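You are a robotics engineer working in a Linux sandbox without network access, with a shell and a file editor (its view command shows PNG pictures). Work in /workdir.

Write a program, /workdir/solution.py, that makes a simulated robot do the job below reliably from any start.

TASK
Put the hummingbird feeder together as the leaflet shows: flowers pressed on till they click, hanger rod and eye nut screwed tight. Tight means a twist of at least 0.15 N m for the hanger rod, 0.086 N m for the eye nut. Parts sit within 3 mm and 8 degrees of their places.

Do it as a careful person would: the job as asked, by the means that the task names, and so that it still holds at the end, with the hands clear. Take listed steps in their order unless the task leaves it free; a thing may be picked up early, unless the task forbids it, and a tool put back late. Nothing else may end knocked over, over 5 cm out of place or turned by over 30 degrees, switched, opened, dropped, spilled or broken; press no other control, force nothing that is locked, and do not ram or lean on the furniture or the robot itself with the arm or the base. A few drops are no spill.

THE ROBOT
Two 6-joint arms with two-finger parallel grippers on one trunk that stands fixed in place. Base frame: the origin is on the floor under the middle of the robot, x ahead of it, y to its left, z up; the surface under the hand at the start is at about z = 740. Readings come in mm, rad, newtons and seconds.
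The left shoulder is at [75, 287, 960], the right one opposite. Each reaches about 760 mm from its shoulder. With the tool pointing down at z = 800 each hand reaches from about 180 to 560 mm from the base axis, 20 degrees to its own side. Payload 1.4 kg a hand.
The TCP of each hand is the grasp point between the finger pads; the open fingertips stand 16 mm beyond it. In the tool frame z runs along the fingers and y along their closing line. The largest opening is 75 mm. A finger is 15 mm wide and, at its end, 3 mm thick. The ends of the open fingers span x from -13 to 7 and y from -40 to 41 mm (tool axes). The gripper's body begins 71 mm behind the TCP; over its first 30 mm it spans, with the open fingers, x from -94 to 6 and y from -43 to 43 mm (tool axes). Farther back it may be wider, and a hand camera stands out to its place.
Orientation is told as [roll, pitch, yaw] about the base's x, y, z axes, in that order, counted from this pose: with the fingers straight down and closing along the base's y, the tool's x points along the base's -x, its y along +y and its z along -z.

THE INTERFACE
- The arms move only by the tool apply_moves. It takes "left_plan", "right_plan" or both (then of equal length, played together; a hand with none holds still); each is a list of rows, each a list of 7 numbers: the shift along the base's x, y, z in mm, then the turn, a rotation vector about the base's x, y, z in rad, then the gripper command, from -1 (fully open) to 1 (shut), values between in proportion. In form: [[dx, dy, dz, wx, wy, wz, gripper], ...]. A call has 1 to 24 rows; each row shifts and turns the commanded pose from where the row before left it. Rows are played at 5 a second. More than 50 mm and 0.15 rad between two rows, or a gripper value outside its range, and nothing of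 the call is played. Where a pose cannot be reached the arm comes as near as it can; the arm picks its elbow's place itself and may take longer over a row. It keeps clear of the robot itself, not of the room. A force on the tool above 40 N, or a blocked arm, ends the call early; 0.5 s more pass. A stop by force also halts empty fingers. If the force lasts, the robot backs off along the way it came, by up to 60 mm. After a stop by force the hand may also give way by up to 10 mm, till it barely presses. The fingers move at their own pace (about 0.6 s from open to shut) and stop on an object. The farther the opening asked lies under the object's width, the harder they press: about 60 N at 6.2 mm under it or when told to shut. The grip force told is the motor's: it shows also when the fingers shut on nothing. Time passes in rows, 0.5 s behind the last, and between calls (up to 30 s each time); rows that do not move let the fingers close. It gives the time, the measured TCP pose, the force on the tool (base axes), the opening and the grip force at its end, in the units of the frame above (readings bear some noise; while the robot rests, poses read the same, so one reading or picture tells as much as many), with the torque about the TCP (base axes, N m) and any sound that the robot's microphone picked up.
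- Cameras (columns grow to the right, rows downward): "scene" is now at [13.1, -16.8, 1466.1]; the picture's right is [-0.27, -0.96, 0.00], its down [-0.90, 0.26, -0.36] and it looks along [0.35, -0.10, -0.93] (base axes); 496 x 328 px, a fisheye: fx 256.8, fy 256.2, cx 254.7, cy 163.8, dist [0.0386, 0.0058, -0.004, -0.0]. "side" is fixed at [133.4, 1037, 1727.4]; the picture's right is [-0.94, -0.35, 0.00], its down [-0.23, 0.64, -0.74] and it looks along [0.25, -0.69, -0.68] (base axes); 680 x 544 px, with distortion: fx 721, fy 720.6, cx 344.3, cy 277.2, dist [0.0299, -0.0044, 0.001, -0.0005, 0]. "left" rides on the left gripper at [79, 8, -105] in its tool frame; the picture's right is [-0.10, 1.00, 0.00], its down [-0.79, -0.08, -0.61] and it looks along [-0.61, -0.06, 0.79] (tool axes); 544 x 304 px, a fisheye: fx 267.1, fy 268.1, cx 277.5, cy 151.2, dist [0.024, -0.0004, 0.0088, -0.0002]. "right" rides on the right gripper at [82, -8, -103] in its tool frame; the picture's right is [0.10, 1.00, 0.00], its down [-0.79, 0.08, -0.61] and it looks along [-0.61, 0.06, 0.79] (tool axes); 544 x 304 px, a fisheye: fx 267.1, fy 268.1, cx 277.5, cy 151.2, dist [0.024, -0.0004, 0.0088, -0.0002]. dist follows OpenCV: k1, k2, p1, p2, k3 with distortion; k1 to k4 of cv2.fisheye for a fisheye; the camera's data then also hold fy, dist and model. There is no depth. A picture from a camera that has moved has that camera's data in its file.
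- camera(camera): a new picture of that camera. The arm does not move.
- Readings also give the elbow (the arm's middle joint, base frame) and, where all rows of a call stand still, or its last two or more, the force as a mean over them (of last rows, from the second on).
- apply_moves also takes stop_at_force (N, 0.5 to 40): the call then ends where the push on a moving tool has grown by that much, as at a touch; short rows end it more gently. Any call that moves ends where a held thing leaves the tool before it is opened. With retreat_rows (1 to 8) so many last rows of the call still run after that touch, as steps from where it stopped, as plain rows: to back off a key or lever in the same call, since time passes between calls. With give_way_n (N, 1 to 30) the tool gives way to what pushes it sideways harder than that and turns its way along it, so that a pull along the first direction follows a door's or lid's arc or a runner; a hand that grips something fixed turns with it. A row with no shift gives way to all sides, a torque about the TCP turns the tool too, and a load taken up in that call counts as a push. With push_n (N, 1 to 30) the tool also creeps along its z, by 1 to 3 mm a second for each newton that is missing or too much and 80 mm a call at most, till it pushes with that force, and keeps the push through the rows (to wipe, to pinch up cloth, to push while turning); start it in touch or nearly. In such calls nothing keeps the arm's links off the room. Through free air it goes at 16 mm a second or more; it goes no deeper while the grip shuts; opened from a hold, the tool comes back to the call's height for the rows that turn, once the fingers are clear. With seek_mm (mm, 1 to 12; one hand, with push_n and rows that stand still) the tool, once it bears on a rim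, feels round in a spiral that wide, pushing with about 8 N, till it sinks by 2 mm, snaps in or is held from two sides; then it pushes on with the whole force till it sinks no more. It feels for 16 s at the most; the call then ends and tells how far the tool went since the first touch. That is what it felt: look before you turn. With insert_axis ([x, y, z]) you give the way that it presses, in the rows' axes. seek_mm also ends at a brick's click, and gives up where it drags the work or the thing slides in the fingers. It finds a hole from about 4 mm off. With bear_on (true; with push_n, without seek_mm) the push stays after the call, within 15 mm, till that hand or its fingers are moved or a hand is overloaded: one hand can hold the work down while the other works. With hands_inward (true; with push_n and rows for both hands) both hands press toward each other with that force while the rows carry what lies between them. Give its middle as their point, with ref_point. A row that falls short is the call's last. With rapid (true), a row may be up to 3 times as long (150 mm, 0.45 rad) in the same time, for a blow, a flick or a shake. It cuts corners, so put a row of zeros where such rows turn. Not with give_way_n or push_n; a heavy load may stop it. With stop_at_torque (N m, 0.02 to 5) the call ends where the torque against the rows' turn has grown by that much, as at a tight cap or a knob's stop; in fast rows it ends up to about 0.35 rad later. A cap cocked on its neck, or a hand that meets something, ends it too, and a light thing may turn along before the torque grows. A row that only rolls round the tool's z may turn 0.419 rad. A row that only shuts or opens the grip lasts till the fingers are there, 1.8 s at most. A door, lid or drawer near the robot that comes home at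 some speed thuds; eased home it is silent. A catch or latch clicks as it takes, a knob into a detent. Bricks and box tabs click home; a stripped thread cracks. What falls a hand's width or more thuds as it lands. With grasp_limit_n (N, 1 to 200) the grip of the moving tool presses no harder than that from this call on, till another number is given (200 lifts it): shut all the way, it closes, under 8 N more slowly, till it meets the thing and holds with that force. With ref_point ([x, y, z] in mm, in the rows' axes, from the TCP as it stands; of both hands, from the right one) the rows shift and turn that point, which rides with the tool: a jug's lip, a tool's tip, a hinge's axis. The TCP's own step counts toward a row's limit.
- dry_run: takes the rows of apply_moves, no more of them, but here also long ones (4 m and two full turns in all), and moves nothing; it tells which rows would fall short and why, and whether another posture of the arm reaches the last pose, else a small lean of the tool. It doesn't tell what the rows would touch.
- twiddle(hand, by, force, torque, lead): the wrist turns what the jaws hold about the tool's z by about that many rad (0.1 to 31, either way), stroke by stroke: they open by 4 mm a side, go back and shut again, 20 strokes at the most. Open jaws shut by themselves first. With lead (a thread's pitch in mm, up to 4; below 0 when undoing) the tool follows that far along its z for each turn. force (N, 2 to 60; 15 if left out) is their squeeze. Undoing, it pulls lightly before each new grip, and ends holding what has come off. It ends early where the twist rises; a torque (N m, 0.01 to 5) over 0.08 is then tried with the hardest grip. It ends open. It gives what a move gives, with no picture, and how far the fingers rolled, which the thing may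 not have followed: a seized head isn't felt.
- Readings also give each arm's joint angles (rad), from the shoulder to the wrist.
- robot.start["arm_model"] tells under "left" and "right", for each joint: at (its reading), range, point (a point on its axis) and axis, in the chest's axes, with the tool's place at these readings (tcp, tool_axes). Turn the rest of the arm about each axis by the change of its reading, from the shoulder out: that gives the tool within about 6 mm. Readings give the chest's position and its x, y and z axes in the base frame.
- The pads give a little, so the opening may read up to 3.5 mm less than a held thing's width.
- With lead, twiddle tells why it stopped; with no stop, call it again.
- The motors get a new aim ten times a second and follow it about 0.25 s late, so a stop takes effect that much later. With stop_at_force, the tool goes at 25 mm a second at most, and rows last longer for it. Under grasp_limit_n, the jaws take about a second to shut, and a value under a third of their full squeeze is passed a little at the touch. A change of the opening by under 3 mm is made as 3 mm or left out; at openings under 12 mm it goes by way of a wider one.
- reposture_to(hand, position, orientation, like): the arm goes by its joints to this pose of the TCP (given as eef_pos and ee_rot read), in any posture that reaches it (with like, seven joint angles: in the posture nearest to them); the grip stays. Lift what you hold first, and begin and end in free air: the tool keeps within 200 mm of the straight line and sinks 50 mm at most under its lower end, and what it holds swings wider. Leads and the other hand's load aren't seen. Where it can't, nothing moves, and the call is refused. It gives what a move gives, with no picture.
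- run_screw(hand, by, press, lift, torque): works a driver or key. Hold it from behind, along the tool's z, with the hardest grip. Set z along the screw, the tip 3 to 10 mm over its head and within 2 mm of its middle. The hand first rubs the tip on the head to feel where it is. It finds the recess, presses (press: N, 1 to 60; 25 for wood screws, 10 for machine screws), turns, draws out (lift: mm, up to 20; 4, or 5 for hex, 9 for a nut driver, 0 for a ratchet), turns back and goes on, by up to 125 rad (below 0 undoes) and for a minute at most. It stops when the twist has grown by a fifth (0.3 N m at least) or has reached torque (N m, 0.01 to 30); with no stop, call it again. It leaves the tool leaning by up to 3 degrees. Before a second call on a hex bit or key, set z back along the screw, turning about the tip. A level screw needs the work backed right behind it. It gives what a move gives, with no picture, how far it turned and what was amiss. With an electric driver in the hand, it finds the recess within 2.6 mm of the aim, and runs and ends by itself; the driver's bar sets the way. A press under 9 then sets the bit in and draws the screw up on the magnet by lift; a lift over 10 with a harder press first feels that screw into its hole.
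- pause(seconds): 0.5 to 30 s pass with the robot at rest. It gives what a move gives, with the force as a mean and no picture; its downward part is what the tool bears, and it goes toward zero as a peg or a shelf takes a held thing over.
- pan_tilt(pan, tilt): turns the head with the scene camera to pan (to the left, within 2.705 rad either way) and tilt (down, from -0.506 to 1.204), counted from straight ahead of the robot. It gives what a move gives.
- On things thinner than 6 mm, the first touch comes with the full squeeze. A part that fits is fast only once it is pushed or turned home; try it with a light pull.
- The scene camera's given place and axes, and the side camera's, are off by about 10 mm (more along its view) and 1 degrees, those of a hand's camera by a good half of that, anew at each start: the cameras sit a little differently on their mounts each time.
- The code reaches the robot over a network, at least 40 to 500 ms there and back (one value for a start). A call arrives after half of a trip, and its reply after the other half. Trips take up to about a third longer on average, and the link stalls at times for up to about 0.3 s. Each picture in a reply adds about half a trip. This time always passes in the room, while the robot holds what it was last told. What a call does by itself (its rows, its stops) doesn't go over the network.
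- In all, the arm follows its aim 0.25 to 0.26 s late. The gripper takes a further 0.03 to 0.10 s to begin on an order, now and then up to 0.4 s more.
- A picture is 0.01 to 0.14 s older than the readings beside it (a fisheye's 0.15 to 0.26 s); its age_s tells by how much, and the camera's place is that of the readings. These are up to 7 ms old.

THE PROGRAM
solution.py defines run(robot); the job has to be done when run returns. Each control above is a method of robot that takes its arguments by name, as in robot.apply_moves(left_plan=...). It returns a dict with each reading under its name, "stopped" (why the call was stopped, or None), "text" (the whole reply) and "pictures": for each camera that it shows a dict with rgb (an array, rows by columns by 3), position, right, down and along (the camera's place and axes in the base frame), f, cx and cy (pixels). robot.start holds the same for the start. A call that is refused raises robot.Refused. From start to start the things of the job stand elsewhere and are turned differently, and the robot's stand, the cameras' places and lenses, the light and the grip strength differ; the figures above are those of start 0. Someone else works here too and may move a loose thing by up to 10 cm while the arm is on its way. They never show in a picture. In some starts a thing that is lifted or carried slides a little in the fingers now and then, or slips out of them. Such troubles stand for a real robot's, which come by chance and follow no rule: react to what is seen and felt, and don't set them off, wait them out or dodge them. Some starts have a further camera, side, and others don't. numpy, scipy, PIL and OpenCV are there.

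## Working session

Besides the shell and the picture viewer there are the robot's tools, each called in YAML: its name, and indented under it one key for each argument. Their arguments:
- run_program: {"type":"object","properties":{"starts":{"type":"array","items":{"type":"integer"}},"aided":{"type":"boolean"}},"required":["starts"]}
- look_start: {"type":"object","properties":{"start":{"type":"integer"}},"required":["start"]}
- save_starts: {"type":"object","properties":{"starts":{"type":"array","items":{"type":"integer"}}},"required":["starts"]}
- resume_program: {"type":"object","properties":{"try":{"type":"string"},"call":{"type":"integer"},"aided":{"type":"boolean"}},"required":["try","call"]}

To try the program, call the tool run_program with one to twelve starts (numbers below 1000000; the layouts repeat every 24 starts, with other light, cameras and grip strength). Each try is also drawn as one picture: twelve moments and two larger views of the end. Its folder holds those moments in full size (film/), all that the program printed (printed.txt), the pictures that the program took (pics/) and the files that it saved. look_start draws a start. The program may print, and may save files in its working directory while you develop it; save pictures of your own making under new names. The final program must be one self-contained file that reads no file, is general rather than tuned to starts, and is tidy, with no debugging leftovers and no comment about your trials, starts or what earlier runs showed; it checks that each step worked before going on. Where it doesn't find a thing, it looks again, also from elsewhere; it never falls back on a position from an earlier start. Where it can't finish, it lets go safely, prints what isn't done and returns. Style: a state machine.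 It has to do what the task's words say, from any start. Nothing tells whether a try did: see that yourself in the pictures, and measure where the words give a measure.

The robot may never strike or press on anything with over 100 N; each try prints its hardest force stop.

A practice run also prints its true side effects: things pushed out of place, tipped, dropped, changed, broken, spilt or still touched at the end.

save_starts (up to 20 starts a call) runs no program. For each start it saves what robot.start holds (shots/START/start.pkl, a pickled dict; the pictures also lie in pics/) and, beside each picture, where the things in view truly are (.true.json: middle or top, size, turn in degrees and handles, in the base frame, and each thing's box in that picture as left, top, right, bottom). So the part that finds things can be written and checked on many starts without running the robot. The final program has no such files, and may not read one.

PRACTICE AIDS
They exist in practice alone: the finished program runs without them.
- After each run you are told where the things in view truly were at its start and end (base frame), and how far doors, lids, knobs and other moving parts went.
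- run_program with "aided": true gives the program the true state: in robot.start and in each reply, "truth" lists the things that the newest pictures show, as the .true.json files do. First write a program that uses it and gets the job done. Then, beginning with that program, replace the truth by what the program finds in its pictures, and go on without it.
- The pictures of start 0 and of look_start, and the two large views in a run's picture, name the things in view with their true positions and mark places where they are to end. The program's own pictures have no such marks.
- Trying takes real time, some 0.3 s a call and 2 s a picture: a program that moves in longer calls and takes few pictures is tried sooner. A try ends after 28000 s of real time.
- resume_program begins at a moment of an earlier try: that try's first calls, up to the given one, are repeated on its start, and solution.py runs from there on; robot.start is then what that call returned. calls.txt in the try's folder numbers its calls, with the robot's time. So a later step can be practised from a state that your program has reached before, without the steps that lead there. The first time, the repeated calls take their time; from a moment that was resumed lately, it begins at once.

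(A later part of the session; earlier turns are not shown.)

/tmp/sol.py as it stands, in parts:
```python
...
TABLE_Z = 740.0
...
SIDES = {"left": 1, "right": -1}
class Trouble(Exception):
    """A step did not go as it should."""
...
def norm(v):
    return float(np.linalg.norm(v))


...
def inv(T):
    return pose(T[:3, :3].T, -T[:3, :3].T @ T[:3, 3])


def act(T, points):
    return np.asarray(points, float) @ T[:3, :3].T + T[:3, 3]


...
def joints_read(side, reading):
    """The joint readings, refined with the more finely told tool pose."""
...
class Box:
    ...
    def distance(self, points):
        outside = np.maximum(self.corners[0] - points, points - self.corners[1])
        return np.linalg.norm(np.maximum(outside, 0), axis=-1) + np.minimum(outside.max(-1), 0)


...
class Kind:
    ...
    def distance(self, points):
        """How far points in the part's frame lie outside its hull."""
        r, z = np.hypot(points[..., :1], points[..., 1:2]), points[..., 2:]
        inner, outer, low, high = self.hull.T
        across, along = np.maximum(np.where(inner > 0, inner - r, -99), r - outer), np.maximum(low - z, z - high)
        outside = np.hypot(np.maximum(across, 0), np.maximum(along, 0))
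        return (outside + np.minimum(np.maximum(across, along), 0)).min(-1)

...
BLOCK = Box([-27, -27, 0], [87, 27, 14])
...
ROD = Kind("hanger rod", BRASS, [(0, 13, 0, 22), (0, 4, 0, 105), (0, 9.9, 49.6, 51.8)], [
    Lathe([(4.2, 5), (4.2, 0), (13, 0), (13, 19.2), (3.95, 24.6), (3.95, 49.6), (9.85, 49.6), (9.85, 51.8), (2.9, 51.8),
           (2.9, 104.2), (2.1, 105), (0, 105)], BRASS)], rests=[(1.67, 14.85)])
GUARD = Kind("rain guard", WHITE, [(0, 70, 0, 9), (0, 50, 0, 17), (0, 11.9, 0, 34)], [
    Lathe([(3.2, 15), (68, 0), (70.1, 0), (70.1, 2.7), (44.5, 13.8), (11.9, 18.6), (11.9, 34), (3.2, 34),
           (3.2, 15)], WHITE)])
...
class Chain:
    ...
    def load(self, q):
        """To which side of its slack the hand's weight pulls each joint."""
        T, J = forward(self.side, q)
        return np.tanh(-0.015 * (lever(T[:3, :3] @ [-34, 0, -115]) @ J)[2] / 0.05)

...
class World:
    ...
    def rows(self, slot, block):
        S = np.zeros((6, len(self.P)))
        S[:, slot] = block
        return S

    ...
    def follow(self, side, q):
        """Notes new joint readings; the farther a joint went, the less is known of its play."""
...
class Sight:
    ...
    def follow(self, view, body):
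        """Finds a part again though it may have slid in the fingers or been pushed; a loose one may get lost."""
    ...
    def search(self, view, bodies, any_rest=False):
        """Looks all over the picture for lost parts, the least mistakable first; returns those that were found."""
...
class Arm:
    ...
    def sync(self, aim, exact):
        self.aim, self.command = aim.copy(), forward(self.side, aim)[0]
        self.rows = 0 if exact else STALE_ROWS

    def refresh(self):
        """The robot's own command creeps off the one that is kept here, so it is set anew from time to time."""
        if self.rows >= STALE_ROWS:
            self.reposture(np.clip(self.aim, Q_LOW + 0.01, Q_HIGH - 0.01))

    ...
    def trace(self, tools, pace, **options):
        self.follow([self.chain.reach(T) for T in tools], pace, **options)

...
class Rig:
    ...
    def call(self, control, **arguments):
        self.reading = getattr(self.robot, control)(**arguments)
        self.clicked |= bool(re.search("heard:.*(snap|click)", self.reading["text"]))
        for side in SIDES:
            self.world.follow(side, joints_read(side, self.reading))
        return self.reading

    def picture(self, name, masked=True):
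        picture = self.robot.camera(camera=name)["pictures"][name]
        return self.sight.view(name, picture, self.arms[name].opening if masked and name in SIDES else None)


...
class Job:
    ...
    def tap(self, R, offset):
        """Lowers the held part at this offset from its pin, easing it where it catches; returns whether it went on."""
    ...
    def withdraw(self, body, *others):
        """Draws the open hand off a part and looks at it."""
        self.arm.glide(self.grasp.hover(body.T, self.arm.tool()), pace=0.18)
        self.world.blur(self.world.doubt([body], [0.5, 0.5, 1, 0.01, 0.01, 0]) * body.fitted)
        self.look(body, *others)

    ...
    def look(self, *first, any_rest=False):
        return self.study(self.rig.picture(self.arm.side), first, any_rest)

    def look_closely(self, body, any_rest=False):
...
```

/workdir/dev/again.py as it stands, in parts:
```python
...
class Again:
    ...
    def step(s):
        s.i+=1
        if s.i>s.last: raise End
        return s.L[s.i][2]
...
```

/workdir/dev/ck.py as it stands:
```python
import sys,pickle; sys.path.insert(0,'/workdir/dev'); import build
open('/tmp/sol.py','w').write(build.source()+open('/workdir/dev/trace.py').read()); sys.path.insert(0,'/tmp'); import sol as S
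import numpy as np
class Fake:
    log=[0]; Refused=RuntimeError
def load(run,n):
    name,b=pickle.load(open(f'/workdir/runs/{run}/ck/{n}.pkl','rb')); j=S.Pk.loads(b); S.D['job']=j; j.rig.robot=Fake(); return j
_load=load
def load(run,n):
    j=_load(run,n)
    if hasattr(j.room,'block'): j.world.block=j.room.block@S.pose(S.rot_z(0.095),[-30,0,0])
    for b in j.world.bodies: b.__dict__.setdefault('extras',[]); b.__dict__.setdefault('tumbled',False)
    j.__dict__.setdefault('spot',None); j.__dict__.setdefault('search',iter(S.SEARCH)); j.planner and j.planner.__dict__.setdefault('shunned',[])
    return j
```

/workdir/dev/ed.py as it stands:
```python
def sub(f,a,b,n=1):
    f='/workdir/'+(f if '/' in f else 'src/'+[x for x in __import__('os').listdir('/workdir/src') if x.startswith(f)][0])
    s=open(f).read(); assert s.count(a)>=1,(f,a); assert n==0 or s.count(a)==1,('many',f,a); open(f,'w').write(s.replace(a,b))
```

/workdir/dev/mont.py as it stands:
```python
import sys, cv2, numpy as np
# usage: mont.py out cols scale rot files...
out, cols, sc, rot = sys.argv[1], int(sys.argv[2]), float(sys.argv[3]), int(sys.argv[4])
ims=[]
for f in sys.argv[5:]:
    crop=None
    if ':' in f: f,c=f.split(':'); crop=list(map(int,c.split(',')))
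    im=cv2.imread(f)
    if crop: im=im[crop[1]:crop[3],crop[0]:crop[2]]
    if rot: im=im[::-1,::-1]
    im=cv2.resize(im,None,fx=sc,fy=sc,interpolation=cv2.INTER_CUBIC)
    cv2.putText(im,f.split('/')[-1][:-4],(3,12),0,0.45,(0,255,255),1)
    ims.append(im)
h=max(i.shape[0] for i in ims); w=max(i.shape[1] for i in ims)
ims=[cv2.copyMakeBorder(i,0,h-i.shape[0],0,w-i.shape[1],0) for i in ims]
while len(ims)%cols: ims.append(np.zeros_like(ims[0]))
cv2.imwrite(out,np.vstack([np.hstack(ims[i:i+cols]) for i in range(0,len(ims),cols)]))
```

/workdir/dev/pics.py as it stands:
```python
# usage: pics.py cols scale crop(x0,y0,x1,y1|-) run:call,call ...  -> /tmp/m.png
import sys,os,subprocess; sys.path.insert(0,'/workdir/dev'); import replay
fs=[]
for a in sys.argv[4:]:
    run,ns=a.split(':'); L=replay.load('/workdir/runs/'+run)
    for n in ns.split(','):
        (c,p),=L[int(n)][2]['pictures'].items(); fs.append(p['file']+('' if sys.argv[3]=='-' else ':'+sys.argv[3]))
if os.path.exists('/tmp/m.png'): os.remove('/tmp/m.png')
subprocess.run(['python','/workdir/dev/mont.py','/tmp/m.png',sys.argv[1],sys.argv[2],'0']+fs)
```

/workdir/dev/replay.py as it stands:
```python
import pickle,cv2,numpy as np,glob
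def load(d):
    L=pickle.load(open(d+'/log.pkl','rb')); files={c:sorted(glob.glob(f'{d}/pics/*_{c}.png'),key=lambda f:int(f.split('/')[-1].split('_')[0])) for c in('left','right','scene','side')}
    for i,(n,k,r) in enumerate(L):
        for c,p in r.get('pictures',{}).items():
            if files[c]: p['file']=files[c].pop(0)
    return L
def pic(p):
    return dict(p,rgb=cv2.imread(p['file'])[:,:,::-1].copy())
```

```bash
cd /workdir; python - <<'E'
import pickle
log=pickle.load(open('runs/041_start369/log.pkl','rb'))
print({(n,'stopped' in r) for n,k,r in log})
E
python dev/pics.py 3 1 - 041_start369:141,144,161,169,176,180; cat src/p5*.py
```

```text
{('reposture_to', True), ('apply_moves', True), ('camera', True), ('pan_tilt', True), ('start', True)}


# ---------------------------------------------------------------- finding and following the parts

GRID = 4.0
PLANE = np.stack(np.meshgrid(np.arange(-120, 1000, GRID), np.arange(-880, 880, GRID), indexing="ij"), -1)
WITHIN_REACH = ((np.hypot(PLANE[..., 0] - 60, abs(PLANE[..., 1]) - 300) < 840)
                & ((PLANE[..., 0] > 195) | (abs(PLANE[..., 1]) > 460)))
RESTING = np.array([1, 1, 0, 0, 0, 0])
FIRM = np.array([0, 0, 0.1, 0.002, 0.002, 0])
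SPIN = np.array([0, 0, 0, 0, 0, 1])
# How a part may shift in the fingers, with z along its weight: a little, far downward, or any way.
SLIDES = np.array([[0.6, 0.2, 1.5, 0.01, 0.03, 0.02], [0.6, 0.3, 9, 0.02, 0.04, 0.03], [3, 0.9, 6, 0.06, 0.3, 0.09]])
SWING = np.array([0, 0, 0, 0, 0.07, 0])
GOOD_FIT = 0.5


def table_map(view, camera, image, height):
    """An image seen from straight above, for what lies at this height over the table; 0 where it is hidden."""
    uv = view.project(act(inv(camera), np.dstack([PLANE, np.full(PLANE.shape[:2], TABLE_Z + height)])))
    return sample(image, uv) * view.shows(uv)


def from_above(camera, spot):
    """Whether a camera looks down on a spot steeply enough to tell how far off it is."""
    return unit(camera[:3, 3] - [*spot, TABLE_Z])[2] > 0.45


def mean_over(image, mask):
    return cv2.filter2D(np.float32(image), -1, np.float32(mask) / mask.sum(), borderType=cv2.BORDER_CONSTANT)


def offsets(extent):
    steps = np.arange(-int(extent / GRID), int(extent / GRID) + 1) * GRID
    return np.stack(np.meshgrid(steps, steps, indexing="ij"), -1)


def band(inner, outer):
    distance = np.linalg.norm(offsets(outer), axis=-1)
    return (distance >= inner) & (distance <= outer)


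class Sight:
    """Turns pictures into knowledge of the world."""

    def __init__(self, world):
        self.world = world
        self.disproved = []
        self.table_colour = dict.fromkeys(("scene", *SIDES), np.log([103.0, 148.0, 147.0]))

    def view(self, name, picture, opening=None):
        view = View(picture, self.table_colour[name])
        view.name, self.table_colour[name] = name, view.table_colour
        if name not in SIDES:
            view.told = pose(np.array([picture[axis] for axis in ("right", "down", "along")]).T, picture["position"])
            self.world.P[World.HEAD, World.HEAD] += np.diag([1.0] * 3 + [0.002 ** 2] * 3)
        elif opening is not None:
            hide_hand(view, inv(self.world.chains[name].mount()), opening)
        return view

    def locate_camera(self, view, opening):
        """Finds the camera's place on the hand from the empty fingers."""
        world, side = self.world, view.name
        still = np.zeros((6, len(world.P)))
        mount = world.chains[side].mount(), world.rows(world.mount_slot(side), np.eye(6))
        T, H = world.relative(mount, (pose(), still))
        fit = Fit(view, lambda now: finger_outline(view, now, opening), T, H @ world.P @ H.T)
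        if fit.score > GOOD_FIT:
            world.absorb(H, fit.info, fit.pull)
        return fit.score > GOOD_FIT

    def around(self, camera, body, T):
        """The solids of the other things that may overlap this part in the picture."""
        centre, solids = act(T, body.kind.middle), []
        if self.world.block is not None and not body.socketed:
            solids.append((BLOCK, inv(camera) @ self.world.block))
        for other in self.world.known():
            M = inv(camera) @ self.world.pose(other)
            middle = act(M, other.kind.middle)
            room = body.kind.span / norm(centre) + other.kind.span / norm(middle)
            apart = other is not body and not (other.buried and body.extras)
            if apart and norm(unit(middle) - unit(centre)) < 1.3 * room:
                solids += placed(other.shape(norm(middle) < 330), M)
        return solids

    def fit(self, view, camera, body, T, covariance):
        distance = norm(act(T, body.kind.middle))
        spacing = max(2 * distance / view.focal[0], body.kind.radius / 14)
        shape, others = body.shape(distance < 330 or body.kind is not FLOWER), self.around(camera, body, T)
        return Fit(view, lambda now: outline(view, shape, now, others, spacing), T, covariance)

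    def observe(self, view, body, doubt=None):
        """Fits a part near where it is expected, with this further doubt, and learns from it if it is there.

        Returns True if it is, False if it is plainly not, and None if the picture can't tell.
        """
        world = self.world
        camera = world.camera_frame(view)
        T, H = world.relative(camera, world.body_frame(body))
        further = np.zeros((6, 6)) if doubt is None else H @ doubt
        fit = self.fit(view, camera[0], body, T, H @ world.P @ H.T + further @ further.T)
        distance = norm(act(T, body.kind.middle))
        plain = distance < 330 and fit.count > 25
        if fit.score < GOOD_FIT or fit.surprise > 5.5:
            return False if plain else None
        world.absorb_fit(H, fit, doubt)
        body.sure |= plain and from_above(camera[0], world.pose(body)[:2, 3])
        if body.turn_matters and not body.turn_known and distance < (230 if body.kind is FLOWER else 380):
            self.find_turn(view, body)
        return True

    def find_turn(self, view, body):
        """Tries all turns of a part's spokes, pegs or petals against the picture."""
        kind, camera = body.kind, self.world.camera_frame(view)[0]
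        T = inv(camera) @ self.world.pose(body)
        pixel = norm(T[:3, 3]) / view.focal[0]
        count = int(kind.period * 0.75 * kind.radius / (1.6 * pixel)) + 3
        angles = (np.arange(count) - count // 2) * kind.period / count
        details = [lathe for lathe in kind.full + body.extras if norm(lathe.T[:2, 3]) > 1]
        others = self.around(camera, body, T) + placed([lathe for lathe in kind.full if lathe not in details], T)
        scores = np.zeros(count)
        for k, angle in enumerate(angles):
            turned = T @ pose(rot_z(angle))
            line = outline(view, details, turned, others, 2.5 * pixel)
            if len(line.points) > 15:
                offset, clear = find_edges(view, line, view.project(act(turned, line.points)), 1.6)
                scores[k] = np.mean(clear * np.exp(-0.5 * offset ** 2))
        if scores.max() > max(0.1, 1.6 * np.median(scores)):
            body.T = body.T @ pose(rot_z(angles[scores.argmax()]))
            body.turn_known = True
            self.world.blur(self.world.doubt([body], SPIN * kind.period / count, axes=body.T[:3, :3]))
            self.observe(view, body)

    def track(self, view, first=()):
        """Follows the given parts and the loose ones that are near enough; returns those that were seen."""
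        world = self.world
        eye = inv(world.camera_frame(view)[0])
        sizes = {}
        for body in world.known():
            middle = act(eye @ world.pose(body), body.kind.middle)
            size = view.focal[0] * body.kind.span / norm(middle)
            inside = (abs(view.project(middle) - view.size / 2) < view.size / 2 + size).all()
            if inside and (body in first or not body.fitted and (size > 11 or view.name not in SIDES)):
                sizes[body] = size * (1 + body.sure) * (1 + 2 * (body in first))
        near = sorted(sizes, key=sizes.get, reverse=True)
        seen = [body for body in near if self.follow(view, body)]
        built = [body for body in near if body in world.built()]
        if not set(built) & set(seen) and any(self.follow_feeder(view, body, 9) for body in built):
            seen += [body for body in built if self.follow(view, body)]
        return seen

    def follow_feeder(self, view, body, spread):
        """Finds a fitted part again though all that is built may have been pushed about so far."""
        return self.observe(view, body, self.world.doubt(self.world.built(), spread * (RESTING + 0.01 * SPIN)))

    def follow(self, view, body):
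        """Finds a part again though it may have slid in the fingers or been pushed; a loose one may get lost."""
        world = self.world
        if body.hand:
            up = world.chains[body.hand].tool()[2]
            axes, spreads = rot_y(math.atan2(up[0], up[2])), SLIDES + SWING * (body.kind is RING)
            return any(self.observe(view, body, world.doubt([body], spread, np.zeros(3), axes)) for spread in spreads)
        if body.fitted:
            return self.follow_feeder(view, body, 1)
        lying, near = abs(body.T[2, 2]) < 0.5, norm(world.camera_frame(view)[0][:3, 3] - body.T[:3, 3]) < 330
        if (lying or body.tumbled) and near and not body.sure:
            body.lost = True
            self.search(view, [body], body.tumbled)
            body.lost = False
        for spread in (1, 9):
            pushed = world.doubt([body], spread * (RESTING + SPIN * (0.03 if lying else 0.01)))
            seen = self.observe(view, body, np.hstack([pushed, world.hand_doubt(view.name)]))
            if seen is not False:
                return seen
            body.turn_known = body.kind is NUT
        self.give_up(body)
        return False

    def give_up(self, body):
        """Notes that a loose part is not where it was thought to be."""
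        body.lost = True
        if not body.sure:
            self.disproved.append(act(body.T, body.kind.middle)[:2])

    def seeds(self, view, camera, body):
        """Places on the table, within the arms' reach, that have this part's colour and size."""
        kind = body.kind
        height = 12 if kind.radius < 30 else min(20, 0.6 * kind.height)
        own, wood, ground = (table_map(view, camera, image, height) for image in (
            view.colour[kind.colour], view.colour[WOOD], view.colour[TABLE] + view.glare * (kind.colour != WHITE)))
        patch = band(66, 96) if kind is RING else band(0, 0.9 * min(kind.radius, 13 if kind is NUT else 99))
        rim = band(1.2 * kind.radius + 4, 1.2 * kind.radius + 24)
        match = (mean_over(own, patch) - 0.6 * mean_over(own, rim)) * (mean_over(ground + wood, rim) > 0.35)
        if kind.colour in (YELLOW, BRASS):
            on_wood = mean_over(wood, band(12, 24))
            match *= (on_wood > 0.25) if body.socketed else (on_wood < 0.25) & (mean_over(wood, patch) < 0.12)
        match *= WITHIN_REACH
        peaks = (match > 0.12) & (match == cv2.dilate(match, np.uint8(band(0, max(22, kind.radius)))))
        return PLANE[peaks][np.argsort(-match[peaks])[:10]]

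    def guess(self, view, camera, body, spot, rest, turn):
        """The score and pose of a part if it lies in this way at about this spot."""
        kind, eye = body.kind, inv(camera)
        tilt, height = kind.rests[rest]
        R = rot_z(turn) @ rot_x(tilt)
        core = R @ UP * 12
        T = eye @ pose(R, [spot[0] - core[0], spot[1] - core[1], TABLE_Z + height + 5 * body.socketed])
        H = self.world.camera_frame(view)[1][2]
        G = both(eye[:3, :3]) @ lever(-core) * [5, 5, 0.5 + math.sqrt(H @ self.world.P @ H), 0.01, 0.01, 0.2]
        fit = self.fit(view, camera, body, T, G @ G.T)
        T = nudged(T, fit.step)
        covered, brightness = overlap(view, body.shape(), T, self.around(camera, body, T), kind)
        score = (fit.score * min(1, fit.count / 14) + covered) / 2
        if kind is FLOWER:
            score *= np.clip(1.15 + 2 * brightness, 0.75 if norm(T[:3, 3]) < 300 else 0.55, 1)
        seen = camera @ T
        R = rot_z(rotvec(seen[:3, :3] @ R.T)[2]) @ R
        return score, pose(R, [*seen[:2, 3], TABLE_Z + height + 5 * body.socketed]), rest

    def options(self, view, camera, body, any_rest):
        """The likely poses of a lost part in the picture, each with its score."""
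        kind = body.kind
        body.turn_known = kind is NUT
        ways = [(rest, k * PI / 6) for rest in (range(len(kind.rests)) if any_rest else [body.rest])
                for k in range(12 if kind.on_side(rest) else 6 if kind is NUT else 1)]
        for spot in self.seeds(view, camera, body):
            near = norm(camera[:3, 3] - [*spot, TABLE_Z]) < 380
            disproved = not near and any(norm(spot - other) < 25 for other in self.disproved)
            if from_above(camera, spot) and not disproved and not self.taken(camera, spot, kind):
                score, T, rest = max((self.guess(view, camera, body, spot, *way) for way in ways), key=lambda g: g[0])
                if score > (0.6 if kind is GUARD else 0.5 if near or kind.colour != BRASS else 0.33):
                    yield score, T, rest, kind

    def search(self, view, bodies, any_rest=False):
        """Looks all over the picture for lost parts, the least mistakable first; returns those that were found."""
        found = []
        for kinds in ((DISH,), (RING, COVER, GUARD, MOAT), (ROD,), (FLOWER, NUT)):
            camera = self.world.camera_frame(view)[0]
            wanted = {body.kind: body for body in bodies if body.kind in kinds}.values()
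            options = [option for body in wanted for option in self.options(view, camera, body, any_rest)]
            for _, T, rest, kind in sorted(options, key=lambda option: -option[0]):
                body = next((b for b in bodies if b.kind is kind and b.lost), None)
                if body and not self.taken(camera, act(T, kind.middle)[:2], kind):
                    self.adopt(view, body, T, rest)
                    body.tumbled |= any_rest and len(kind.rests) > 1
                    found.append(body)
        return found

    def adopt(self, view, body, T, rest):
        world = self.world
        world.place(body, T, 25 * RESTING + FIRM)
        body.rest, body.sure, body.turn_known = rest, False, body.kind is NUT
        if abs(T[2, 2]) < 0.5 or body.kind is NUT:
            world.blur(world.doubt([body], [0, 0, 0.3, 0.01, 0.01, 0.2]))
            world.blur(world.doubt([body], 0.1 * SPIN, axes=T[:3, :3]))
        seen, H = world.relative(world.camera_frame(view), world.body_frame(body))
        world.require(skew(unit(seen[:3, 3])) @ H[:3], np.zeros(3), norm(seen[:3, 3]) / view.focal[0])
        self.observe(view, body)

    def taken(self, camera, spot, kind):
        """Whether a known part stands at this spot or covers it in the picture."""
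        sight_line = np.linspace([*spot, TABLE_Z + 12], camera[:3, 3], 200)
        for other in self.world.known():
            T = self.world.pose(other)
            gap = norm(act(T, other.kind.middle)[:2] - spot)
            if not other.hand and gap < max(22, 0.8 * min(kind.radius, other.kind.radius) + 0.5 * other.kind.radius):
                return True
            if other.kind.colour in (kind.colour, BRASS) and other.kind.distance(act(inv(T), sight_line)).min() < 4:
                return True
        return False
```

View /tmp/m.png

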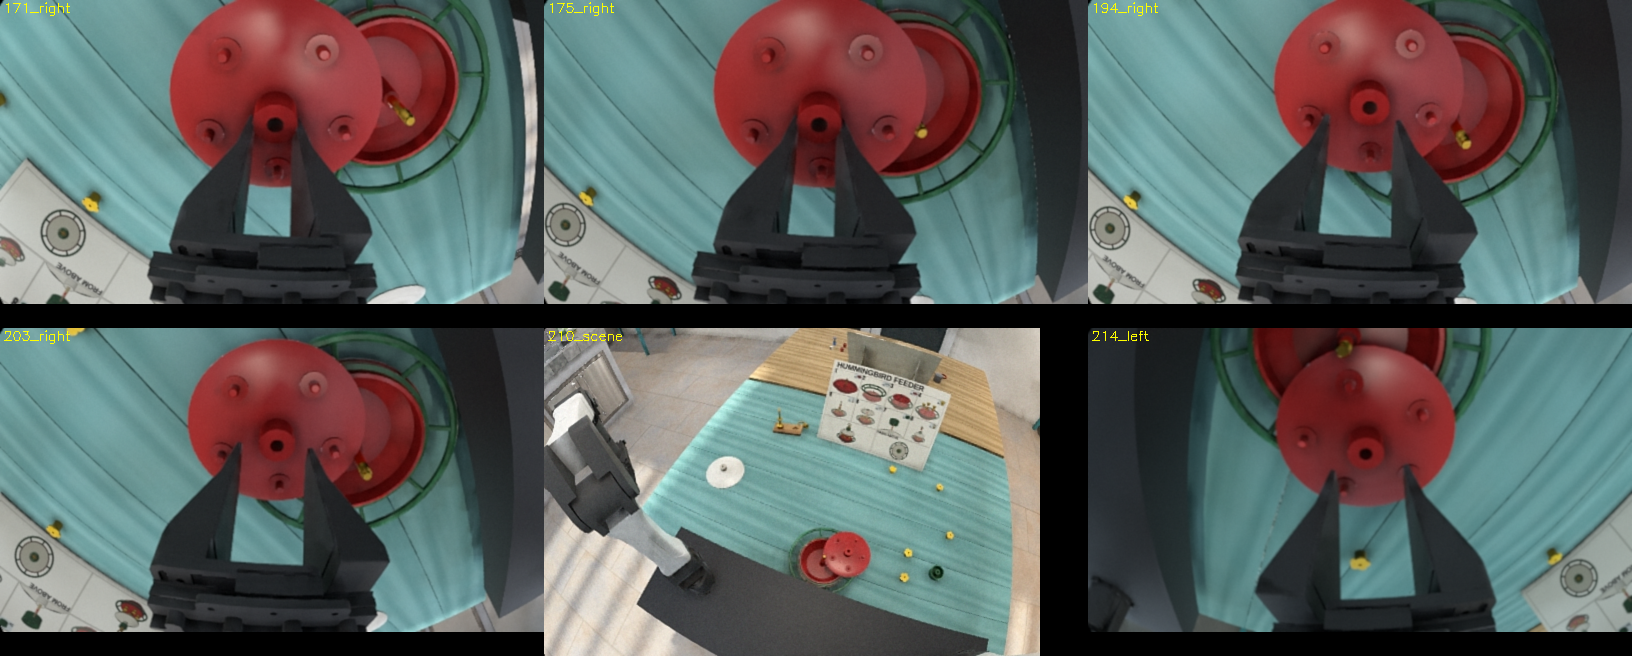

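```bash
cd /workdir && cat > /tmp/g.py <<'E'
import glob,re,collections
C=collections.Counter(); L=[]
for d in sorted(glob.glob('/workdir/runs/03[2-9]_*')+glob.glob('/workdir/runs/04[1-9]*')):
    st=None
    try: lines=open(d+'/trace.txt').read().split('\n')
    except Exception: continue
    for l in lines:
        m=re.match(r' *(\d+) ([A-Z_]+) (\w+)',l)
        if m: st=m.group(2),m.group(3); continue
        if st and st[0] in('FIT','LEAVE','REGRIP') and ' look ' in l:
            f=re.findall(r'(\w+):([\d.]+)/(\d+)/[\d.]+(X?)',l); g=[x for x in f if x[0]!=st[1]]
            ok=any(not x[3] for x in g); plain=any(int(x[2])>25 for x in g)
            own=[x for x in f if x[0]==st[1] and not x[3]]
            C[st[0],st[1][:4],'ok' if ok else 'missed' if plain else 'hidden','own' if own else 'noown']+=1
            if not ok and plain and '369' not in d: L.append(d[14:]+l[:120])
for k in sorted(C): print(k,C[k])
print('\n'.join(L[:30]))
E
python /tmp/g.py; cat > dev/drops.py <<'E'
import sys,glob,pickle,re; sys.path.insert(0,'/workdir/dev')
from ck import *
np.set_printoptions(precision=0,suppress=True,linewidth=200)
N=0
for d in sorted(glob.glob('/workdir/runs/02[0-3]_*')+glob.glob('/workdir/runs/03[2-9]_*')+glob.glob('/workdir/runs/04[1-9]*')):
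    try: log=pickle.load(open(d+'/log.pkl','rb')); tr=open(d+'/trace.txt').read()
    except Exception: continue
    N+=1; site=re.findall(r'site \[ *([-\d.]+) +([-\d.]+)',tr); states=[(int(a),b,c) for a,b,c in re.findall(r'^ *(\d+) (PICK|FIT|SET_DOWN|REGRIP|PRESS) (\w+)',tr,re.M)]
    for n,(name,kw,r) in enumerate(log):
        if name=='apply_moves':
            side='left' if 'left_plan' in kw else 'right'
            if 'grasp_limit_n' in kw: t0,p0=r['t'],np.array(r[side+'_eef_pos'])
            if r['stopped'] and 'left the tool' in r['stopped']:
                p=np.array(r[side+'_eef_pos']); s=[x for x in states if x[0]<n][-1]
                print(d[14:],n,s[1:],'%.1fs after grasp'%(r['t']-t0),'moved',p-p0,'from site %.0f'%np.linalg.norm(p[:2]-np.array(site[-1],float)) if site else '')
print(N)
E
python dev/drops.py
```

```text
('FIT', 'cove', 'missed', 'own') 1
('FIT', 'cove', 'ok', 'own') 206
('FIT', 'flow', 'missed', 'own') 1
('FIT', 'flow', 'ok', 'own') 829
('FIT', 'guar', 'hidden', 'own') 77
('FIT', 'guar', 'ok', 'own') 75
('FIT', 'moat', 'ok', 'noown') 3
('FIT', 'moat', 'ok', 'own') 146
('FIT', 'nut', 'ok', 'noown') 2
('FIT', 'nut', 'ok', 'own') 150
('FIT', 'ring', 'missed', 'noown') 1
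('FIT', 'ring', 'ok', 'own') 162
('FIT', 'rod', 'ok', 'own') 152
('LEAVE', 'cove', 'ok', 'own') 81
('LEAVE', 'flow', 'missed', 'own') 1
('LEAVE', 'flow', 'ok', 'own') 392
('LEAVE', 'guar', 'ok', 'own') 75
('LEAVE', 'moat', 'ok', 'noown') 1
('LEAVE', 'moat', 'ok', 'own') 73
('LEAVE', 'nut', 'ok', 'own') 74
('LEAVE', 'ring', 'ok', 'own') 81
('LEAVE', 'rod', 'ok', 'noown') 4
('LEAVE', 'rod', 'ok', 'own') 71
('REGRIP', 'cove', 'missed', 'own') 11
('REGRIP', 'flow', 'ok', 'noown') 33
('REGRIP', 'nut', 'ok', 'noown') 1
('REGRIP', 'nut', 'ok', 'own') 890
('REGRIP', 'rod', 'ok', 'noown') 2
('REGRIP', 'rod', 'ok', 'own') 758
033_start257 321   look right 0.1s cove:0.41/136/2.9X flow4:0.76/72/0.9 +2   rel -0.52 -8.20 h 8.52 tilt -1 24
034_start282  68   look left 0.2s ring:0.10/229/4.0X dish:0.03/84/2.3X +2  inhand [ -6.8 -92.5  20.3] [    3.9     8.4 -1000. ] rel 
038_start297 214   look right 0.1s cove:0.40/53/2.8X flow3:0.79/56/0.3 +2  inhand [-0.1  0.1 24.6] [  18.8   -7.1 -999.8] rel 0.21 -
020_start13 47 ('SET_DOWN', 'dish') 5.6s after grasp moved [-8.  9. 70.] from site 193
020_start13 594 ('SET_DOWN', 'nut') 5.4s after grasp moved [-30.  -8.  39.] from site 285
020_start13 806 ('PICK', 'nut') 2.1s after grasp moved [ 1.  1. 27.] from site 179
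020_start23 554 ('SET_DOWN', 'nut') 6.1s after grasp moved [-28.  -5.  97.] from site 599
021_start11 523 ('FIT', 'guar') 4.8s after grasp moved [ -3. -28.  74.] from site 308
021_start9 102 ('FIT', 'ring') 5.7s after grasp moved [-32. -54. 115.] from site 181
021_start9 122 ('FIT', 'ring') 5.5s after grasp moved [-10. -26. 116.] from site 317
023_start73 64 ('SET_DOWN', 'dish') 5.7s after grasp moved [-108.  -48.   40.] from site 81
023_start80 499 ('PICK', 'guar') 2.7s after grasp moved [-1. -1. 26.] from site 458
023_start88 766 ('SET_DOWN', 'nut') 5.7s after grasp moved [-19.  -3.  14.] from site 580
032_start189 115 ('FIT', 'ring') 6.0s after grasp moved [ 16. -38. 117.] from site 398
032_start22 559 ('PICK', 'rod') 2.9s after grasp moved [ 2. -1. 27.] from site 238
032_start73 115 ('FIT', 'cove') 4.9s after grasp moved [ 45. -39.  37.] from site 377
032_start82 585 ('SET_DOWN', 'nut') 5.4s after grasp moved [-19.  -6. 112.] from site 432
032_start88 93 ('PICK', 'cove') 2.0s after grasp moved [ 3.  0. 27.] from site 371
033_start253 49 ('SET_DOWN', 'dish') 6.2s after grasp moved [-18.  15.  71.] from site 186
034_start267 371 ('FIT', 'rod') 6.4s after grasp moved [-12. -56.  55.] from site 317
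034_start278 401 ('PICK', 'rod') 2.7s after grasp moved [-1. -1. 25.] from site 408
035_start7 620 ('PICK', 'rod') 2.6s after grasp moved [-4. -3. 24.] from site 546
036_start18 201 ('FIT', 'cove') 6.1s after grasp moved [-28.  45.  87.] from site 112
036_start18 476 ('SET_DOWN', 'rod') 11.6s after grasp moved [-72. -36.  42.] from site 491
037_start4 51 ('PICK', 'rod') 2.3s after grasp moved [ 1.  1. 24.] from site 354
038_start267 628 ('FIT', 'nut') 6.3s after grasp moved [-18.  -9.  98.] from site 213
038_start309 402 ('FIT', 'rod') 5.5s after grasp moved [  3. -18.  88.] from site 405
039_start317 528 ('FIT', 'moat') 7.5s after grasp moved [-127.  190.  130.] from site 240
039_start317 676 ('FIT', 'nut') 5.1s after grasp moved [-35. -12. 116.] from site 379
041_start323 100 ('SET_DOWN', 'cove') 8.8s after grasp moved [-88. -48.  21.] from site 262
041_start347 127 ('FIT', 'cove') 5.3s after grasp moved [-6.  7. 72.] from site 229
041_start369 90 ('PICK', 'ring') 2.8s after grasp moved [-1.  1. 26.] from site 236
120
```

```bash
cd /workdir && python - <<'E'
import sys; sys.path.insert(0,'dev')
from ed import sub
sub('p7','''        reply = self.rig.call("reposture_to", hand=self.side, position=T[:3, 3].tolist(), orientation=angles,
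                              like=np.insert(q, 2, 0).tolist())
        self.sync(self.q if reply["stopped"] else q, exact=not reply["stopped"])
''','''        if not self.rig.call("reposture_to", hand=self.side, position=T[:3, 3].tolist(), orientation=angles,
                             like=np.insert(q, 2, 0).tolist()):
            self.sync(q, exact=True)
''')
sub('p7','''            reply = self.rig.call("apply_moves", **{self.side + "_plan": rows[first:first + 24]}, **options)
            if reply["stopped"] or "out of reach" in reply["text"]:
                self.sync(self.q, exact=False)
                self.refresh()
                raise Trouble(reply["stopped"] or f"the {self.side} arm has fallen short")
''','''            stop = self.rig.call("apply_moves", **{self.side + "_plan": rows[first:first + 24]}, **options)
            if stop:
                self.refresh()
                raise Trouble(stop)
''')
sub('p7','''    def call(self, control, **arguments):
        self.reading = getattr(self.robot, control)(**arguments)
        self.clicked |= bool(re.search("heard:.*(snap|click)", self.reading["text"]))
        for side in SIDES:
            self.world.follow(side, joints_read(side, self.reading))
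        return self.reading
''','''    def call(self, control, **arguments):
        """Makes a call and returns why it has ended early, if it has; both arms' commands are then where they rest."""
        self.reading = getattr(self.robot, control)(**arguments)
        self.clicked |= bool(re.search("heard:.*(snap|click)", self.reading["text"]))
        stop = self.reading["stopped"] or ("the arm has fallen short" if "out of reach" in self.reading["text"] else "")
        for side, arm in self.arms.items():
            self.world.follow(side, joints_read(side, self.reading))
            if stop:
                arm.sync(arm.q, exact=False)
        return stop
''')
sub('p7','''        if not self.rig.call("reposture_to", hand=self.side, position=T[:3, 3].tolist(), orientation=angles,
                             like=np.insert(q, 2, 0).tolist()):
''','''        stop = self.rig.call("reposture_to", hand=self.side, position=T[:3, 3].tolist(), orientation=angles,
                             like=np.insert(q, 2, 0).tolist())
        if not stop:
''')
sub('p9','''        """Taps the held part down where its pin most likely is, given the misses so far; returns whether it went on."""
''','''        """Taps the held part down where its pin most likely is, given the misses so far; returns whether it went on.

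        The feeder has to be seen under any part but the guard, which hides it.
        """
''')
sub('p9','''            self.look(self.body, *step.guides)
            if self.tap(''','''            if set(self.look(self.body, *step.guides)).isdisjoint(step.guides) and self.body.kind is not GUARD:
                break
            if self.tap(''')
E
grep -n "rig.call\|\.call(" src/*.py; awk '$1>=628 && $1<=730' runs/041_start347/trace.txt | cut -c1-170
```

```text
src/p7_arm.py:53:        stop = self.rig.call("reposture_to", hand=self.side, position=T[:3, 3].tolist(), orientation=angles,
src/p7_arm.py:74:            stop = self.rig.call("apply_moves", **{self.side + "_plan": rows[first:first + 24]}, **options)
src/p9_job.py:418:        self.rig.call("apply_moves", **{arm.side + "_plan": [[0, 0, -15, 0, 0, 0, 1]] * count}, stop_at_force=10)
src/p9_job.py:597:        self.rig.call("pan_tilt", pan=pan, tilt=tilt)
 630   glide [-3.2  1.8  0. ]  [5.8, 0.6, 0.2]
 631   glide [ 2.5 -0.4 10.9]  [4.5, -0.2, -2.4]
 632   glide [-4.7  1.4 -4.1]  [5.9, -1.3, -1.5]
 632 INSPECT nut t=1254 
 635   look left 0.4s nut:0.14/137/1.0 +1   
 635 PICK nut t=1258 left rest 1 hold [0. 0. 7.] lean 0.85 cant 0.00 cost 2.9 
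 637   look left 0.0s nut:0.75/201/2.6 +1   
 640   look left 0.0s nut:0.75/193/2.4 +1   
 641   glide [ 1.7 -0.5 -0.7]  [-7.5, 1.7, 2.2]
 642   look left 0.0s nut:0.76/146/2.6 +1   
 645   settled [ -0.1   0.1   0.   -4.7   2.  -13.6] 
 646   fingers 0.0 18.9 35.7 
 647   glide [ 5.3 -0.5 12.6]  [4.3, -0.6, -2.3]
 648   glide [-1.9  0.1  2. ]  [4.8, -0.4, -2.3]
 649   look left 0.0s nut:0.78/89/2.6 +1  inhand [-4.4 -0.2 13.6] [ 795.   -11.4 -606.5] 
 649 SET_DOWN nut t=1279 
 649   berth [610 100] [ 7.1 -2.5 -6.6]
 651   look left 0.0s nut:0.77/88/0.7 +1  inhand [-4.3 -0.2 13.4] [ 793.7  -13.2 -608.2] 
 653   settled [-0.3 -0.4 -0.9  0.6  3.  -2.8] 
 654   glide [-0.6  0.5 -1.9]  [-4.6, 1.8, 2.1]
 655   fingers 38.8 38.9 0.1 
 657   look left 0.1s nut:0.50/199/0.9X +0 lost nut  
 657 FIND nut t=1292 
 661   look scene 0.6s  +1   
 661 INSPECT nut t=1302 
 664   look left 0.4s nut:0.22/37/2.4 +1   
 664 FIND nut t=1310 
 668   look scene 0.2s  +0 lost nut  
 670   look scene 0.8s  +0 lost nut  
 672   look scene 0.8s  +1   
 672 INSPECT nut t=1326 
 675   look left 0.3s nut:0.29/71/1.0X +0 lost nut  
 675 FIND nut t=1333 
 678   look right 0.1s  +0 lost nut  
 680   look right 0.1s  +0 lost nut  
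 682   look right 0.1s  +0 lost nut  
 684   look right 0.1s  +0 lost nut  
 686   look right 0.0s  +0 lost nut  
 688   look right 0.0s  +0 lost nut  
 690   look right 0.3s  +0 lost nut  
 692   look right 0.0s  +0 lost nut  
 694   look right 0.0s  +0 lost nut  
 696   look right 0.0s  +0 lost nut  
 699   look left 0.0s  +0 lost nut  
 701   look left 0.3s  +0 lost nut  
 703   look left 0.0s  +0 lost nut  
 705   look left 0.5s  +1   
 705 INSPECT nut t=1383 
 707   look left 0.1s nut:0.02/97/0.3X +0 lost nut  
 707 FIND nut t=1389 
 710   look left 0.3s  +1   
 710 INSPECT nut t=1398 
 712   look left 0.4s nut:0.16/106/2.5 +1   
 712 PICK nut t=1403 left rest 0 hold [ 0.  0. 33.] lean 0.90 cant 0.00 cost 3.2 
 714   look left 0.0s nut:0.80/186/2.1 +1   
 717   look left 0.0s nut:0.77/187/1.0 +1   
 718   glide [-1.4  0.3 -2. ]  [-4.7, 1.0, 2.6]
 719   look left 0.0s nut:0.69/165/0.8 +1   
 723   settled [-0.1 -0.2 -1.2  2.6  3.3  1.9] 
 724   dip  [-1.7, 0.2, 2.7]
 725   fingers 0.0 32.2 36.6 
 726   glide [ 2.8 -0.9  7.8]  [3.5, -1.3, -2.6]
 727   look left 0.0s nut:0.54/94/2.0 +1  inhand [-20.9  -0.4  35.3] [ 714.3    8.  -699.8] 
 727 SET_DOWN nut t=1427 
 727   berth [470 240] [ 1.3  7.  -7. ]
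 730   look left 0.0s nut:0.65/93/2.2 +1  inhand [-20.4  -0.8  35. ] [ 729.     8.  -684.5] 
```

```bash
cd /workdir && python - <<'E'
import sys; sys.path.insert(0,'dev')
from ed import sub
sub('p9','''stop_at_force=10)
        arm.sync(arm.q, exact=False)
''','''stop_at_force=10)
        arm.sync(arm.q, exact=False)
''')
E
python dev/pics.py 3 1 - 041_start347:657,664,675,707,712,714
```

```text
(no output)
```

View /tmp/m.png

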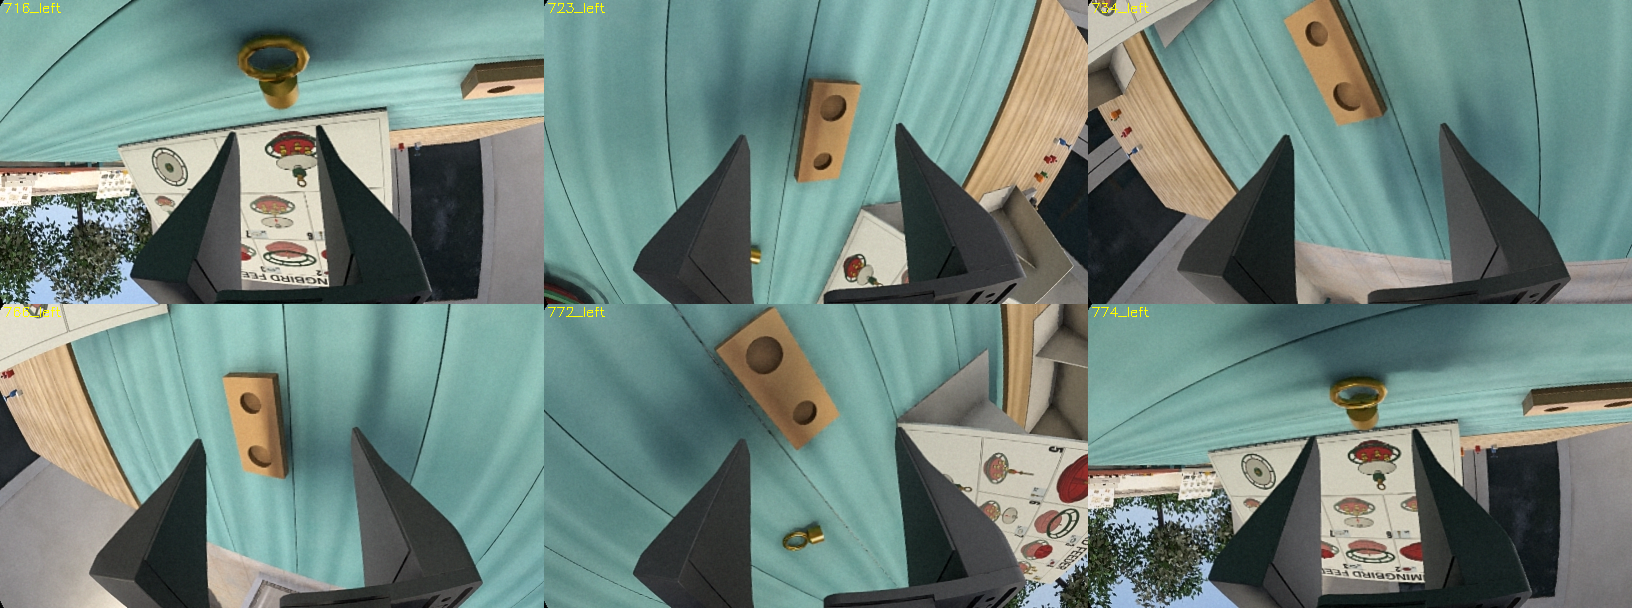

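```bash
cd /workdir && grep -n "BLOCK" src/p3*.py src/p1*.py src/p2*.py; grep -n "class Box" -A22 src/p*.py | cut -d- -f3- | head -40; sed -n 1,70p src/p4*.py; cat dev/lost.py
```

```text
src/p3_parts.py:66:BLOCK = Box([-27, -27, 0], [87, 27, 14])
src/p2_vision.py:153:class Box:
    """A solid between two corners, which only hides what is behind it."""

    colour = flush = -1

    def __init__(self, low, high):
        self.corners = np.array([low, high], float)

    def cast(self, eye, rays):
        crossings = (self.corners[:, None] - eye) / np.where(rays == 0, 1e-12, rays)
        near, far = crossings.min(0).max(1), crossings.max(0).min(1)
        return np.where((0 < near) & (near < far), near, np.inf), np.zeros(len(rays), int)

    def distance(self, points):
        outside = np.maximum(self.corners[0] - points, points - self.corners[1])
        return np.linalg.norm(np.maximum(outside, 0), axis=-1) + np.minimum(outside.max(-1), 0)


def cast(solids, rays):
    """Depth, colour and face of the nearest of the (solid, pose in the camera) pairs along each ray."""
    depth, colour, face = np.full(len(rays), np.inf), np.full(len(rays), -1), np.full(len(rays), -1)
    for k, (solid, T) in enumerate(solids):
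        d, f = solid.cast(inv(T)[:3, 3], rays @ T[:3, :3])


# ---------------------------------------------------------------- the filter

class Chain:
    """How an arm truly lies against its readings: its values are a part of the filter's state."""

    ZERO, SAG, LASH, BASE, MOUNT, PLAY = (slice(first, first + 6) for first in range(0, 36, 6))
    DRIFT, SIZE = slice(36, 39), 39
    MEAN = np.r_[0, 0.02, 0, 0, 0, 0, 0, 0, 0, 0.003, 0.003, 0, -0.002, 0, 0, 0, -0.0015, -0.0013,
                 0, 0, 2.5, 0, -0.02, 0, np.zeros(15)]
    SPREAD = np.r_[[0.035] * 6, 0, 0, 0, 0.0015, 0.0015, 0.002, [0.0008] * 6, 7, 7, 6, 0.01, 0.012, 0.01,
                   [6] * 3, [0.007] * 3, 0.001, 0.001, 0.001, 0.0015, 0.0015, 0.002, [0.4] * 3]

    def __init__(self, side, q, first):
        self.side, self.q, self.slot = side, q, slice(first, first + self.SIZE)
        self.x = self.MEAN.copy()
        self.heading = np.zeros(6)

    def load(self, q):
        """To which side of its slack the hand's weight pulls each joint."""
        T, J = forward(self.side, q)
        return np.tanh(-0.015 * (lever(T[:3, :3] @ [-34, 0, -115]) @ J)[2] / 0.05)

    def offsets(self, q):
        x = self.x
        return x[self.ZERO] + x[self.SAG] * self.load(q) + x[self.LASH] * self.heading + x[self.PLAY]

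    def base(self):
        foot = pose(t=arm_base(self.side))
        return shifted(nudged(foot, self.x[self.BASE]), self.x[self.DRIFT]) @ inv(foot)

    def mount(self):
        return nudged(nominal_mount(self.side), self.x[self.MOUNT])

    def tool(self, q=None, exact=True):
        q = self.q if q is None else q
        return self.base() @ forward(self.side, q + (self.offsets(q) if exact else self.x[self.ZERO]))[0]

    def joints(self, T, exact=True):
        """The readings at which the tool truly has this pose."""
        q = inverse(self.side, inv(self.base()) @ T)
        if not exact or np.isnan(q).any():
            return q - self.x[self.ZERO]
        return q - self.offsets(q - self.x[self.ZERO])

    def reach(self, T):
        """The readings for this pose or, where the arm is too short for it, for the tool leaning outward a little."""
        across = unit(np.cross(T[:3, 3] - arm_base(self.side), UP))
        for angle in np.arange(0, 0.5, 0.01):
            q = self.joints(pose(rotation(angle * across) @ T[:3, :3], T[:3, 3]))
            if slack(q) > -0.015:
                return q
        raise Trouble(f"the {self.side} arm can't reach there")

    def drift(self):
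        """How far the hand may be off its reckoned place; the most when the arm is stretched."""
        return self.SPREAD[self.DRIFT] + 25 * max(0, 0.85 - self.q[2]) ** 2

    def sensitivity(self):
        """The tool's step for a change of each value."""
        T, J = forward(self.side, self.q + self.offsets(self.q))
        return np.hstack([J, J * self.load(self.q), J * self.heading, lever(T[:3, 3] - arm_base(self.side)),
                          np.zeros((6, 6)), J, np.eye(6, 3)])


class World:
    """The estimate of the arms, the cameras and the parts, with one covariance over all of them."""

    HEAD = slice(2 * Chain.SIZE, 2 * Chain.SIZE + 6)
# usage: lost.py run ck last bodyidx x y : scores of the true and the false options for a lost part in each later picture
import sys; sys.path.insert(0,'/workdir/dev')
from ck import *
import replay
def go(run,n,last,k,xy,show=True):
    j=load(run,n); L=replay.load('/workdir/runs/'+run); b=j.world.bodies[k]; b.lost=True; out=[]
    for i in range(n+1,min(last,len(L)-1)+1):
        name,kw,r=L[i]
        if name!='camera':
            j.rig.reading=r
            for x in S.SIDES: j.world.follow(x,S.joints_read(x,r))
            continue
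        (c,p),=r['pictures'].items(); v=j.sight.view(c,replay.pic(p),j.arms[c].opening if c in S.SIDES else None)
        j.sight.track(v); cam=j.world.camera_frame(v)[0]; j.sight.disproved.clear()
        P=S.act(S.inv(cam),np.array([*xy,750.])); vis=v.shows(v.project(P)[None])[0]
        seeds=j.sight.seeds(v,cam,b); near=[s for s in seeds if S.norm(s-xy)<35]
        op=list(j.sight.options(v,cam,b,True)); t=''
        if vis:
            t='noseed'
            if near:
                s=near[0]; ways=[(rest,q*S.PI/6) for rest in range(len(b.kind.rests)) for q in range(12 if b.kind.on_side(rest) else 1)]
                g=max((j.sight.guess(v,cam,b,s,*w) for w in ways),key=lambda g:g[0])
                t=f'{g[0]:.2f} r{g[2]}'+' taken'*j.sight.taken(cam,s,b.kind)+' flat'*(not S.from_above(cam,s))
            t=f'd{S.norm(P):.0f} '+t
        f=[f'{o[0]:.2f}r{o[2]}@{o[1][0,3]:.0f},{o[1][1,3]:.0f}/{j.room.inside_table(o[1][None,:2,3])[0]:.0f}' for o in op if S.norm(o[1][:2,3]-xy)>40]
        if vis or f: print(i,c,t,'|',*f)
if __name__=='__main__':
    a=sys.argv; go(a[1],int(a[2]),int(a[3]),int(a[4]),np.array([float(a[5]),float(a[6])]))
```

```bash
cd /workdir && python - <<'E'
import sys; sys.path.insert(0,'dev')
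from ed import sub
sub('p5','''        """Whether a known part stands at this spot or covers it in the picture."""
''','''        """Whether a known part stands at this spot or covers it in the picture; the block bears only the rod."""
        block = self.world.block
        if kind is not ROD and block is not None and BLOCK.distance(act(inv(block), np.r_[spot, TABLE_Z + 7])) < -4:
            return True
''')
sub('p9','''        """Takes a near look at a part that has only been seen from afar."""
        self.look_closely(self.body)
''','''        """Takes a near look at a part that has only been seen from afar, or for one that has just been set down."""
        self.look_closely(self.body, any_rest=self.body.lost)
''')
sub('p9','''        self.withdraw(body)
        return self.choose
''','''        self.withdraw(body)
        return self.inspect if body.lost else self.choose
''')
E
timeout 500 python dev/lost.py 041_start347 657 712 11 610 100; sed -n 70,211p src/p4*.py | grep -n "def place" -A14; grep -n "class Body" -A40 src/p3*.py | cut -c1-130
```

```text
661 scene d933 0.49 r0 | 0.37r0@667,311/234
668 scene d940 0.62 r1 |
670 scene d951 0.63 r1 |
672 scene d965 0.61 r1 |
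682 right d676 0.64 r1 flat |
688 right d468 0.79 r1 |
690 right d484 0.78 r1 |
703 left d545 0.81 r1 |
705 left d494 0.77 r1 | 0.41r1@665,214/326
710 left d520 0.81 r1 | 0.46r1@689,239/303
712 left d324 0.84 r1 |
129:    def place(self, body, T, spread):
130-        self.renew(body, T, np.zeros((6, len(self.P))))
131-        body.hand, body.lost = None, False
132-        self.blur(self.doubt([body], spread))
133-
134-    def attach(self, body, side):
135-        if body.socketed and self.block is not None:
136-            self.block[:2, 3] = body.T[:2, 3]
137-        self.renew(body, *self.relative(self.tool_frame(side), self.body_frame(body)))
138-        body.hand, body.lost, body.socketed, body.tumbled = side, False, False, False
139-
140-    def detach(self, body):
141-        self.renew(body, *self.body_frame(body))
142-        body.hand = None
126:class Body:
127-    """One part. Its pose is told in the tool's frame while a hand holds it, else in the base frame."""
128-
129-    def __init__(self, kind, slot):
130-        self.kind, self.slot = kind, slot
131-        self.T = None
132-        self.hand = None
133-        self.rest = int(kind is NUT)
134-        self.lost = True
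135-        self.sure = False
136-        self.tumbled = False
137-        self.turn_known = False
138-        self.turn_matters = bool(kind.period)
139-        self.fitted = False
140-        self.buried = False
141-        self.socketed = kind is ROD
142-        self.extras = []
143-
144-    def shape(self, detailed=True):
145-        own = self.kind.full + self.extras if detailed and self.turn_known else self.kind.plain
146-        return own + ROD_SOCKET * self.socketed
147-
148-    def take_on(self, other, place):
149-        """Adds the shape of a part that stands fast and upright at this place on it."""
150-        T = pose(rot_z(azimuth(self.T[:3, :3].T @ other.T[:3, 0])), place)
151-        self.extras += [Lathe(lathe.profile, lathe.colour, M, lathe.flush) for lathe, M in placed(other.shape(), T)]
152-        other.buried = True
```

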